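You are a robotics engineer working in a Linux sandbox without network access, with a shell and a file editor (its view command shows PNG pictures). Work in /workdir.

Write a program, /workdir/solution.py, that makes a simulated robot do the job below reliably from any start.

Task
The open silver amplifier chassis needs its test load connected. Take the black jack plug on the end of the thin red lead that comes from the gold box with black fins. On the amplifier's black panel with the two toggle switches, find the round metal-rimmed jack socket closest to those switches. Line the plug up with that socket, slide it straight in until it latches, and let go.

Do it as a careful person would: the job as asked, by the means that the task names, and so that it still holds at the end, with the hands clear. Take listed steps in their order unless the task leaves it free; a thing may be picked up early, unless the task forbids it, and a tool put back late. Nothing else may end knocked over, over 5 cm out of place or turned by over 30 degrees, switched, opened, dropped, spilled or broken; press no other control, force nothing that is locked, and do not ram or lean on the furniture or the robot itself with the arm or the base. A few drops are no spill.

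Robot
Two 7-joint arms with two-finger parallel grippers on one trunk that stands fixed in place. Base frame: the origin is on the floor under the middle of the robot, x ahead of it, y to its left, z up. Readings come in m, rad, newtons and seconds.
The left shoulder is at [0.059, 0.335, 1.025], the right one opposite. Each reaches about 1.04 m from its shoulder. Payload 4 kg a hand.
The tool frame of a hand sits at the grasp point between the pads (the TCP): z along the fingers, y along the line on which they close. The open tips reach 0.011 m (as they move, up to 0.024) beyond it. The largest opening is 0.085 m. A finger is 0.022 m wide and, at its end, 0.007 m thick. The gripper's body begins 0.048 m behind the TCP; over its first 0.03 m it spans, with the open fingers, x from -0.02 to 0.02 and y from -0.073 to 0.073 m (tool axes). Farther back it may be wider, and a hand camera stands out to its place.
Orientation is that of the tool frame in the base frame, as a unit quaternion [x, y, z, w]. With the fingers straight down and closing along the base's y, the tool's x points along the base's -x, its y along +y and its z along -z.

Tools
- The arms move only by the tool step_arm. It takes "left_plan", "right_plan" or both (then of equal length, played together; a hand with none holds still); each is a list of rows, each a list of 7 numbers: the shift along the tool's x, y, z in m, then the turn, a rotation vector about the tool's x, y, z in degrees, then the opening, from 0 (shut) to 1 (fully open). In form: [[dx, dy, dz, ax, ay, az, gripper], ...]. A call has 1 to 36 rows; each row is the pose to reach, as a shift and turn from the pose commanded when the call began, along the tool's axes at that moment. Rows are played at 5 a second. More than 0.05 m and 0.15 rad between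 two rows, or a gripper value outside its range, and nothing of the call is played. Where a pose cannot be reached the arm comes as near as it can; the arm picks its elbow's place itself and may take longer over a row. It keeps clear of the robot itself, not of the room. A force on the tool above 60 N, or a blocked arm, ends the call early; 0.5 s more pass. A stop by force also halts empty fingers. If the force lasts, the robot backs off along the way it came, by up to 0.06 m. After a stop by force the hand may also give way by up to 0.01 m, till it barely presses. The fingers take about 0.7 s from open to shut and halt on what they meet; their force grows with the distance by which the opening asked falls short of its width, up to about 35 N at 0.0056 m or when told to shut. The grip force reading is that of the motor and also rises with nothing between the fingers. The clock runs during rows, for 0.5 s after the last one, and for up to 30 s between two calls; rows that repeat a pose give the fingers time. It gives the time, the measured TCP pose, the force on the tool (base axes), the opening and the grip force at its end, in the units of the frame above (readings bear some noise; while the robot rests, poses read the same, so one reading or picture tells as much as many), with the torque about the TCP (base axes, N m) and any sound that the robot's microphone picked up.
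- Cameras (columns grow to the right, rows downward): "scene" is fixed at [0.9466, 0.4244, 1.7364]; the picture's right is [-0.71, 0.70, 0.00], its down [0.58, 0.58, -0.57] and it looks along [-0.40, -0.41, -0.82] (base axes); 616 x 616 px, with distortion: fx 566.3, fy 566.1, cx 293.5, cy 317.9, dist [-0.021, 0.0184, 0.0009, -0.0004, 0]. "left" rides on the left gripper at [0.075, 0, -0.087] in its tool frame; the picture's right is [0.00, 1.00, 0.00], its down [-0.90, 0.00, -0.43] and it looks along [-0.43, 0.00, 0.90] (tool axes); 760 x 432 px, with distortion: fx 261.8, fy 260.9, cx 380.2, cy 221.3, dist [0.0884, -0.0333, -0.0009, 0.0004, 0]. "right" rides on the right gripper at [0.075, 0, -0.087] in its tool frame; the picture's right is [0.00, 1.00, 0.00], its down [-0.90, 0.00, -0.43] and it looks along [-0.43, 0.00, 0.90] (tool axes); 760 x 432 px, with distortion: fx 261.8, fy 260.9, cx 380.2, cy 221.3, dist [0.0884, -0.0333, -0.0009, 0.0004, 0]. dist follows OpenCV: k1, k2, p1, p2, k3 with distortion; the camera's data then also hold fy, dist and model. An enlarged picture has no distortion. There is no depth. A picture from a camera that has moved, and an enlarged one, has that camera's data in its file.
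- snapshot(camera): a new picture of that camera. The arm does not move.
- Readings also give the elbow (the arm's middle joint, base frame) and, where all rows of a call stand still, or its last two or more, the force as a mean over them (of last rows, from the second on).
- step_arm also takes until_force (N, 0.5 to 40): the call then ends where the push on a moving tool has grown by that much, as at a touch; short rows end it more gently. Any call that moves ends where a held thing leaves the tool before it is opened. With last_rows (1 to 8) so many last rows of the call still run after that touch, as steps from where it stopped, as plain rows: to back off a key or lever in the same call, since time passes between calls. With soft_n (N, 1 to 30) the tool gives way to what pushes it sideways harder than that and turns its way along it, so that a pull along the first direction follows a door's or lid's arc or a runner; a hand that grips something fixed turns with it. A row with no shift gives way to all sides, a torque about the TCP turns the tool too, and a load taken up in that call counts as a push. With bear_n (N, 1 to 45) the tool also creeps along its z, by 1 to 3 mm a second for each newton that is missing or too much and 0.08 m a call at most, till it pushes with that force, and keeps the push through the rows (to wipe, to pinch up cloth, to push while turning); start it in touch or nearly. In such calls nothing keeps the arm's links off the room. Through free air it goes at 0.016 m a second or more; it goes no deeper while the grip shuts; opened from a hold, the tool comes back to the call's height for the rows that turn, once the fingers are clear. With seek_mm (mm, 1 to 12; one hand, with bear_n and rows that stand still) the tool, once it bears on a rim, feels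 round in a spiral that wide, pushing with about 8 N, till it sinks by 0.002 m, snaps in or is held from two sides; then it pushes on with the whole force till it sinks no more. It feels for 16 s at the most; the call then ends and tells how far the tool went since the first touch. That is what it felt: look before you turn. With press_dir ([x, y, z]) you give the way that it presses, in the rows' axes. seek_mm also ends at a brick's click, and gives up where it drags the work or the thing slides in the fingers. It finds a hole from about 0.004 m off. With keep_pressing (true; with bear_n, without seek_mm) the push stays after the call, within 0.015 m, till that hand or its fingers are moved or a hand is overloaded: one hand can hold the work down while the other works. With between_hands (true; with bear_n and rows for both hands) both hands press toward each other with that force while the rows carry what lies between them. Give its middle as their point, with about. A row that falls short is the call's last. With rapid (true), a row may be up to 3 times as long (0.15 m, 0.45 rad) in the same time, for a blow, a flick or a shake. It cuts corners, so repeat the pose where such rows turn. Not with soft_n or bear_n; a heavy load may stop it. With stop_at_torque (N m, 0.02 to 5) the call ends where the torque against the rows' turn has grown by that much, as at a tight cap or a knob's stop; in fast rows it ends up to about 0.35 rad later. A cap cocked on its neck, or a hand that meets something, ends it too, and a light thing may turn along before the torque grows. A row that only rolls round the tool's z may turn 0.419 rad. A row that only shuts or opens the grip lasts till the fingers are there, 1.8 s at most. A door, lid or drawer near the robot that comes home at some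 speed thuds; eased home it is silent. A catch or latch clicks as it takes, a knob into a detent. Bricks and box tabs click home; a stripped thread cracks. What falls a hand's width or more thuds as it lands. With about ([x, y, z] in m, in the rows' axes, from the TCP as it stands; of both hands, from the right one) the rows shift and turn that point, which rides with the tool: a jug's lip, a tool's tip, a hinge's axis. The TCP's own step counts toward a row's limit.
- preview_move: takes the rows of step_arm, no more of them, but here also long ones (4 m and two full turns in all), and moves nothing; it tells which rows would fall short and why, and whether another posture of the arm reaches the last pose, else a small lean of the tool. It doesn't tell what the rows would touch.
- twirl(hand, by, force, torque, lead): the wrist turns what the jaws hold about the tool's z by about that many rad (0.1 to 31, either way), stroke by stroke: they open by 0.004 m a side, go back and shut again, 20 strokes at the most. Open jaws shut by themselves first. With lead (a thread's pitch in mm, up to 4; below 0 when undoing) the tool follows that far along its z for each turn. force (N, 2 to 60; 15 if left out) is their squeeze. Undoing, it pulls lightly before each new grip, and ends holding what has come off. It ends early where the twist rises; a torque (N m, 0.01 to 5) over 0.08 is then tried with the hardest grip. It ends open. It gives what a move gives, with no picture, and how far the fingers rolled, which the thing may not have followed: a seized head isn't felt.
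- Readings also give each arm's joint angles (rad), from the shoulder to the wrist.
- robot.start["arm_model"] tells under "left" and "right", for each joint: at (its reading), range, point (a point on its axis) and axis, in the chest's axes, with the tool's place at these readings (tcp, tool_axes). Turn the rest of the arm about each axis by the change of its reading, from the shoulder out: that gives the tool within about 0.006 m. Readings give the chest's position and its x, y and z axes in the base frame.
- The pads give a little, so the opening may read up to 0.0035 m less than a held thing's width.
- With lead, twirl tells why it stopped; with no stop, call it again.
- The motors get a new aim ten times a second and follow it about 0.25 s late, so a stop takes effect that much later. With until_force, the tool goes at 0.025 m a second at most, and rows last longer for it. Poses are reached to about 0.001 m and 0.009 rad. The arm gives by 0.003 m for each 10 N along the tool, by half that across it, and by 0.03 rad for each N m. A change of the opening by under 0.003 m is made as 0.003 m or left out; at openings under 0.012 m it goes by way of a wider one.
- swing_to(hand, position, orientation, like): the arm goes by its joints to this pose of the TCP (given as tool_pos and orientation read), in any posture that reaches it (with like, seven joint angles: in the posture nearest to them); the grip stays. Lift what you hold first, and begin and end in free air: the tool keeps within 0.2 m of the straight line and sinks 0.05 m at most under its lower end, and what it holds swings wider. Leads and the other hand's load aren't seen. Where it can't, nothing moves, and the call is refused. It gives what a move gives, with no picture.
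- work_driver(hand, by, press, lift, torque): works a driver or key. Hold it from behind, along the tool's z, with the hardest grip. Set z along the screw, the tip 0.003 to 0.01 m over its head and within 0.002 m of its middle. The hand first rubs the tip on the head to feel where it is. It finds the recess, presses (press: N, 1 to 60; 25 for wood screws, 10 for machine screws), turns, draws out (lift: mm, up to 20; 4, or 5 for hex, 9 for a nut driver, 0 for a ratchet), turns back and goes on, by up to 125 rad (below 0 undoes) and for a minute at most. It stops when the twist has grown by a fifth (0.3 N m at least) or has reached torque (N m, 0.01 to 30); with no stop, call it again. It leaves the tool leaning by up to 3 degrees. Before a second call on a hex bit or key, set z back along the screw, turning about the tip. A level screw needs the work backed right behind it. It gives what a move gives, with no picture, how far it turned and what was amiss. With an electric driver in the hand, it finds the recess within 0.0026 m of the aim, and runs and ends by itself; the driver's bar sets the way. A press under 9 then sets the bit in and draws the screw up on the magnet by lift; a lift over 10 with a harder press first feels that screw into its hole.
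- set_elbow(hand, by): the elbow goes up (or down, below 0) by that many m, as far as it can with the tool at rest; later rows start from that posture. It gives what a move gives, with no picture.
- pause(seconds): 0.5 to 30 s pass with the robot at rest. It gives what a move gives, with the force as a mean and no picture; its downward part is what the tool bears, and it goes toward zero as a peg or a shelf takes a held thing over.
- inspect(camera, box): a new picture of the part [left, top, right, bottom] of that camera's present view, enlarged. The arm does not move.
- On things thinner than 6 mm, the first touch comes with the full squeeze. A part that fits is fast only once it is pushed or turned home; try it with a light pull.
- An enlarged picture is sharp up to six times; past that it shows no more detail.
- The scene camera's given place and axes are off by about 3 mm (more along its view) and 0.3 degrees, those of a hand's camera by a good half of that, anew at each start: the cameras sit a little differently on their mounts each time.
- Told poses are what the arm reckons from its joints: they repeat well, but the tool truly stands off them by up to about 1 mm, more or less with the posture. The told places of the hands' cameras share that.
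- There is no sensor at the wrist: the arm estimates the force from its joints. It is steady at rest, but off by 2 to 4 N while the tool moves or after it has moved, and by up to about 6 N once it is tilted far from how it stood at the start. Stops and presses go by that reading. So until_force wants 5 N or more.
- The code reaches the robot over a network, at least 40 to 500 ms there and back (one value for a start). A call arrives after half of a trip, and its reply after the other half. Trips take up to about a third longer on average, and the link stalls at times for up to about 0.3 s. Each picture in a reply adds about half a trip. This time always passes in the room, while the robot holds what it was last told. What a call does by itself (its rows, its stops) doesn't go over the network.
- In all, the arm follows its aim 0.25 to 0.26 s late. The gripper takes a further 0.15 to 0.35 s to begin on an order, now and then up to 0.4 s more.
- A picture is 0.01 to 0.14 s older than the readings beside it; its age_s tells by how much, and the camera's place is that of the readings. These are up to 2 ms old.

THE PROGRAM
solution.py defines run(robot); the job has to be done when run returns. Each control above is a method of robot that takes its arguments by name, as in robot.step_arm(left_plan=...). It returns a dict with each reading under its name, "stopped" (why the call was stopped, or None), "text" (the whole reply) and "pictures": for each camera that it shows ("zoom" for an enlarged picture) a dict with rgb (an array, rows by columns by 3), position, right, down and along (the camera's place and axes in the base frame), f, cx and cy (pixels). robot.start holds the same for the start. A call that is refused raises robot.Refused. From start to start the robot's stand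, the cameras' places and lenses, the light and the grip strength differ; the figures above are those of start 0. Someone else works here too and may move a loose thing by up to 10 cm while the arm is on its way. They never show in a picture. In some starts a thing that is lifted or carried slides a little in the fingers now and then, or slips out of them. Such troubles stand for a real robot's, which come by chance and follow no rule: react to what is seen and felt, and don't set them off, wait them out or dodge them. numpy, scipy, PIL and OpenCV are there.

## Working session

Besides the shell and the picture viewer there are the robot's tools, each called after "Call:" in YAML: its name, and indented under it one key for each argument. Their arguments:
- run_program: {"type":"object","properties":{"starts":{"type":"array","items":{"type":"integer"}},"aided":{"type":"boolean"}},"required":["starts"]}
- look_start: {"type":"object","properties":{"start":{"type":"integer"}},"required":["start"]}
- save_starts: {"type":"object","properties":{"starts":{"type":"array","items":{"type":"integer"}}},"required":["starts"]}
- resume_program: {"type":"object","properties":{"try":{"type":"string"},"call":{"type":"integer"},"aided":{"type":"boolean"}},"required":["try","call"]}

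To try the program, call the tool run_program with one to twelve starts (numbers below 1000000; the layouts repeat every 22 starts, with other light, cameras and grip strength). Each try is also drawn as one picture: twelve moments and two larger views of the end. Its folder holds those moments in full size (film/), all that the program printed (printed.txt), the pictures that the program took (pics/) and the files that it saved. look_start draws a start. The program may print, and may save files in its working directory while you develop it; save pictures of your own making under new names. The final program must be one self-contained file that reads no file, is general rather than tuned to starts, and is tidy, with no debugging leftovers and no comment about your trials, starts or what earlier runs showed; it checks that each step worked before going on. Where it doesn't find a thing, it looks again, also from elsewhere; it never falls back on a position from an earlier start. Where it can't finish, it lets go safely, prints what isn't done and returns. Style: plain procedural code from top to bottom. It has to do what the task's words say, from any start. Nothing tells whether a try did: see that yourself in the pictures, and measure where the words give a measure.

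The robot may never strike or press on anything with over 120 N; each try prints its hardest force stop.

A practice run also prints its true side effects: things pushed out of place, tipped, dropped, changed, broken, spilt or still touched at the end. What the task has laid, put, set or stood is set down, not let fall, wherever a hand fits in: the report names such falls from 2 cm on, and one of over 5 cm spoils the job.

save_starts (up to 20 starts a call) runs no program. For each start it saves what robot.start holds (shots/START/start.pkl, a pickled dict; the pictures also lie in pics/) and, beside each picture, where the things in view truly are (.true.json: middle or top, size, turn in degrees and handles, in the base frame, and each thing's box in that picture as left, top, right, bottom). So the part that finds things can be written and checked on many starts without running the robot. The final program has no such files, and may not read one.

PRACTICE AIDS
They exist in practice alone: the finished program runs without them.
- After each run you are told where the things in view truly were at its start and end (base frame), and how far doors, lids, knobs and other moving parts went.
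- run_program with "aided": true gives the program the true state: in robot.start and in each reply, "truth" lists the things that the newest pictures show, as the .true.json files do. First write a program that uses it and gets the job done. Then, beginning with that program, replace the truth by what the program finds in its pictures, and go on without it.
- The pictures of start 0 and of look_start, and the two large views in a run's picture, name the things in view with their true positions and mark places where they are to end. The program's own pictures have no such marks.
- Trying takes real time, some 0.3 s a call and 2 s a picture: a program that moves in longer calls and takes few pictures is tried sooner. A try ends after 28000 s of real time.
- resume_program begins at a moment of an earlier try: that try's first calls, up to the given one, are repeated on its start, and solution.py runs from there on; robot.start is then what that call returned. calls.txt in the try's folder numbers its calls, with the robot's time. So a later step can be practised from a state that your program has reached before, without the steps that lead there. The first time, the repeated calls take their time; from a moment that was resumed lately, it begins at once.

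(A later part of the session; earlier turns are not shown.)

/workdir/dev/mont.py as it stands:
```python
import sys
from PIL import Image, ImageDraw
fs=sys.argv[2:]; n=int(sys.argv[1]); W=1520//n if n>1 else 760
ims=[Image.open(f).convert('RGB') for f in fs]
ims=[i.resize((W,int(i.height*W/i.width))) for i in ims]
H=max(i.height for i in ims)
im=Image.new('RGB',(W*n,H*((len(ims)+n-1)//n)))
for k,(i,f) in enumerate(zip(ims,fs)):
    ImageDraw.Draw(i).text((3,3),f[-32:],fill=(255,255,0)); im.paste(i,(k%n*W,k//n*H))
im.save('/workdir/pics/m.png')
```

Call:
run_program:
  starts: [4,22,29,39]
  aided: true

```text
start 4: the program ran to its end; ended at 16 s after 15 calls; force stops 0; side effects: none; picture: runs/011_start4/film.png
truly, at the start (base frame, m): speaker plug middle [0.628, 0.33, 0.752], turned -177.0 degrees; internal speaker jack middle [0.714, -0.374, 0.896], turned -91.0 degrees
truly, at the end (base frame, m): speaker plug middle [0.628, 0.33, 0.752], turned -177.0 degrees; internal speaker jack middle [0.714, -0.374, 0.896], turned -91.0 degrees; amplifier standby switch middle [0.688, -0.334, 0.892], turned to 18.0 degrees (shut -18.0, open 18.0); amplifier power switch middle [0.689, -0.307, 0.886], turned to -18.0 degrees (shut -18.0, open 18.0); fuse cap middle [0.694, -0.25, 0.896], turned -91.0 degrees; right power valve retainer middle [0.72, -0.274, 0.857], turned to -0.0 degrees (shut 0.0, open 14.0); left power valve retainer middle [0.722, -0.204, 0.857], turned to -0.0 degrees (shut 0.0, open 14.0); power valve middle [0.734, -0.283, 0.831], turned -91.0 degrees; valve shield middle [0.732, -0.368, 0.836], turned -91.0 degrees; power valve middle [0.736, -0.213, 0.831], turned -91.0 degrees; valve shield middle [0.731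, -0.413, 0.836], turned -91.0 degrees; dummy load middle [0.708, 0.41, 0.781], turned -90.0 degrees; amplifier chassis middle [0.786, -0.381, 0.858], turned -91.0 degrees; rectifier retainer middle [0.723, -0.138, 0.857], turned to -0.0 degrees (shut 0.0, open 14.0); valve shield middle [0.73, -0.458, 0.836], turned -91.0 degrees; rectifier valve middle [0.737, -0.147, 0.833], turned -91.0 degrees
truly, parts that move: amplifier power switch turns from -18 (shut) to 18 (open) degrees: -18 at the start, -18 to -18 on the way, -18 at the end; amplifier standby switch turns from -18 (shut) to 18 (open) degrees: 18 at the start, 18 to 18 on the way, 18 at the end; reverb knob turns from -140 (shut) to 140 (open) degrees: -50 at the start, -50 to -50 on the way, -50 at the end; bass knob turns from -140 (shut) to 140 (open) degrees: -50 at the start, -50 to -50 on the way, -50 at the end; treble knob turns from -140 (shut) to 140 (open) degrees: -50 at the start, -50 to -50 on the way, -50 at the end; right power valve retainer turns from 0 (shut) to 14 (open) degrees: -0 at the start, -0 to -0 on the way, -0 at the end; left power valve retainer turns from 0 (shut) to 14 (open) degrees: -0 at the start, -0 to -0 on the way, -0 at the end; rectifier retainer turns from 0 (shut) to 14 (open) degrees: -0 at the start, -0 to -0 on the way, -0 at the end

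start 22: the program ran to its end; ended at 16 s after 15 calls; force stops 0; side effects: none; picture: runs/011_start22/film.png
truly, at the start (base frame, m): speaker plug middle [0.628, 0.43, 0.752], turned -177.0 degrees; internal speaker jack middle [0.714, -0.274, 0.896], turned -91.0 degrees; fuse cap middle [0.694, -0.15, 0.896], turned -91.0 degrees; amplifier power switch middle [0.689, -0.207, 0.886], turned to -18.0 degrees (shut -18.0, open 18.0); amplifier standby switch middle [0.688, -0.234, 0.892], turned to 18.0 degrees (shut -18.0, open 18.0)
truly, at the end (base frame, m): speaker plug middle [0.628, 0.43, 0.752], turned -177.0 degrees; internal speaker jack middle [0.714, -0.274, 0.896], turned -91.0 degrees; amplifier standby switch middle [0.688, -0.234, 0.892], turned to 18.0 degrees (shut -18.0, open 18.0); amplifier power switch middle [0.689, -0.207, 0.886], turned to -18.0 degrees (shut -18.0, open 18.0); fuse cap middle [0.694, -0.15, 0.896], turned -91.0 degrees; right power valve retainer middle [0.72, -0.174, 0.857], turned to -0.0 degrees (shut 0.0, open 14.0); left power valve retainer middle [0.722, -0.104, 0.857], turned to -0.0 degrees (shut 0.0, open 14.0); power valve middle [0.734, -0.183, 0.831], turned -91.0 degrees; valve shield middle [0.732, -0.268, 0.836], turned -91.0 degrees; power valve middle [0.736, -0.113, 0.831], turned -91.0 degrees; valve shield middle [0.731, -0.313, 0.836], turned -91.0 degrees; amplifier chassis middle [0.786, -0.281, 0.858], turned -91.0 degrees; rectifier retainer middle [0.723, -0.038, 0.857], turned to -0.0 degrees (shut 0.0, open 14.0); valve shield middle [0.73, -0.358, 0.836], turned -91.0 degrees; rectifier valve middle [0.737, -0.047, 0.833], turned -91.0 degrees; speaker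 lead middle [0.674, 0.285, 0.748]
truly, parts that move: amplifier power switch turns from -18 (shut) to 18 (open) degrees: -18 at the start, -18 to -18 on the way, -18 at the end; amplifier standby switch turns from -18 (shut) to 18 (open) degrees: 18 at the start, 18 to 18 on the way, 18 at the end; bass knob turns from -140 (shut) to 140 (open) degrees: -50 at the start, -50 to -50 on the way, -50 at the end; treble knob turns from -140 (shut) to 140 (open) degrees: -50 at the start, -50 to -50 on the way, -50 at the end; reverb knob turns from -140 (shut) to 140 (open) degrees: -50 at the start, -50 to -50 on the way, -50 at the end; volume knob turns from -140 (shut) to 140 (open) degrees: -140 at the start, -140 to -140 on the way, -140 at the end; right power valve retainer turns from 0 (shut) to 14 (open) degrees: -0 at the start, -0 to -0 on the way, -0 at the end; left power valve retainer turns from 0 (shut) to 14 (open) degrees: -0 at the start, -0 to -0 on the way, -0 at the end

start 29: the program ran to its end; ended at 12 s after 15 calls; force stops 0; side effects: none; picture: runs/011_start29/film.png
truly, at the start (base frame, m): speaker plug middle [0.628, 0.33, 0.752], turned -177.0 degrees; internal speaker jack middle [0.714, -0.374, 0.896], turned -91.0 degrees; speaker lead middle [0.674, 0.185, 0.748]
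truly, at the end (base frame, m): speaker plug middle [0.628, 0.33, 0.752], turned -177.0 degrees; internal speaker jack middle [0.714, -0.374, 0.896], turned -91.0 degrees; amplifier standby switch middle [0.688, -0.334, 0.892], turned to 18.0 degrees (shut -18.0, open 18.0); amplifier power switch middle [0.689, -0.307, 0.886], turned to -18.0 degrees (shut -18.0, open 18.0); fuse cap middle [0.694, -0.25, 0.896], turned -91.0 degrees; right power valve retainer middle [0.72, -0.274, 0.857], turned to -0.0 degrees (shut 0.0, open 14.0); left power valve retainer middle [0.722, -0.204, 0.857], turned to -0.0 degrees (shut 0.0, open 14.0); power valve middle [0.734, -0.283, 0.831], turned -91.0 degrees; valve shield middle [0.732, -0.368, 0.836], turned -91.0 degrees; power valve middle [0.736, -0.213, 0.831], turned -91.0 degrees; valve shield middle [0.731, -0.413, 0.836], turned -91.0 degrees; dummy load middle [0.708, 0.41, 0.781], turned -90.0 degrees; amplifier chassis middle [0.786, -0.381, 0.858], turned -91.0 degrees; rectifier retainer middle [0.723, -0.138, 0.857], turned to -0.0 degrees (shut 0.0, open 14.0); valve shield middle [0.73, -0.458, 0.836], turned -91.0 degrees; rectifier valve middle [0.737, -0.147, 0.833], turned -91.0 degrees
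truly, parts that move: amplifier power switch turns from -18 (shut) to 18 (open) degrees: -18 at the start, -18 to -18 on the way, -18 at the end; amplifier standby switch turns from -18 (shut) to 18 (open) degrees: 18 at the start, 18 to 18 on the way, 18 at the end; reverb knob turns from -140 (shut) to 140 (open) degrees: -50 at the start, -50 to -50 on the way, -50 at the end; bass knob turns from -140 (shut) to 140 (open) degrees: -50 at the start, -50 to -50 on the way, -50 at the end; treble knob turns from -140 (shut) to 140 (open) degrees: -50 at the start, -50 to -50 on the way, -50 at the end; right power valve retainer turns from 0 (shut) to 14 (open) degrees: -0 at the start, -0 to -0 on the way, -0 at the end; left power valve retainer turns from 0 (shut) to 14 (open) degrees: -0 at the start, -0 to -0 on the way, -0 at the end; rectifier retainer turns from 0 (shut) to 14 (open) degrees: -0 at the start, -0 to -0 on the way, -0 at the end

start 39: the program ran to its end; ended at 13 s after 15 calls; force stops 0; side effects: none; picture: runs/011_start39/film.png
truly, at the start (base frame, m): speaker plug middle [0.628, 0.38, 0.752], turned -177.0 degrees; internal speaker jack middle [0.714, -0.324, 0.896], turned -91.0 degrees; fuse cap middle [0.694, -0.2, 0.896], turned -91.0 degrees
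truly, at the end (base frame, m): speaker plug middle [0.628, 0.38, 0.752], turned -177.0 degrees; internal speaker jack middle [0.714, -0.324, 0.896], turned -91.0 degrees; amplifier standby switch middle [0.688, -0.284, 0.892], turned to 18.0 degrees (shut -18.0, open 18.0); amplifier power switch middle [0.689, -0.257, 0.886], turned to -18.0 degrees (shut -18.0, open 18.0); fuse cap middle [0.694, -0.2, 0.896], turned -91.0 degrees; right power valve retainer middle [0.72, -0.224, 0.857], turned to -0.0 degrees (shut 0.0, open 14.0); left power valve retainer middle [0.722, -0.154, 0.857], turned to -0.0 degrees (shut 0.0, open 14.0); power valve middle [0.734, -0.233, 0.831], turned -91.0 degrees; valve shield middle [0.732, -0.318, 0.836], turned -91.0 degrees; power valve middle [0.736, -0.163, 0.831], turned -91.0 degrees; valve shield middle [0.731, -0.363, 0.836], turned -91.0 degrees; amplifier chassis middle [0.786, -0.331, 0.858], turned -91.0 degrees; rectifier retainer middle [0.723, -0.088, 0.857], turned to -0.0 degrees (shut 0.0, open 14.0); dummy load middle [0.708, 0.46, 0.781], turned -90.0 degrees; valve shield middle [0.73, -0.408, 0.836], turned -91.0 degrees; rectifier valve middle [0.737, -0.097, 0.833], turned -91.0 degrees
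truly, parts that move: amplifier standby switch turns from -18 (shut) to 18 (open) degrees: 18 at the start, 18 to 18 on the way, 18 at the end; amplifier power switch turns from -18 (shut) to 18 (open) degrees: -18 at the start, -18 to -18 on the way, -18 at the end; bass knob turns from -140 (shut) to 140 (open) degrees: -50 at the start, -50 to -50 on the way, -50 at the end; reverb knob turns from -140 (shut) to 140 (open) degrees: -50 at the start, -50 to -50 on the way, -50 at the end; treble knob turns from -140 (shut) to 140 (open) degrees: -50 at the start, -50 to -50 on the way, -50 at the end; right power valve retainer turns from 0 (shut) to 14 (open) degrees: -0 at the start, -0 to -0 on the way, -0 at the end; left power valve retainer turns from 0 (shut) to 14 (open) degrees: -0 at the start, -0 to -0 on the way, -0 at the end; rectifier retainer turns from 0 (shut) to 14 (open) degrees: -0 at the start, -0 to -0 on the way, -0 at the end
```

```bash
cd /workdir; ls runs/011_start4/pics/*.png | xargs -n1 basename | tr '\n' ' '; a=($(ls runs/011_start4/pics/*.png)); b=($(ls runs/011_start29/pics/*.png)); python3 dev/mont.py 2 ${a[3]} ${b[4]} ${a[6]} ${b[8]} ${a[9]} ${b[9]} ${a[10]} ${b[11]}
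```

```text
000_left.png 000_right.png 000_scene.png 002_right.png 004_right.png 007_right.png 008_zoom.png 010_right.png 011_zoom.png 012_zoom.png 015_left.png 017_left.png 
```

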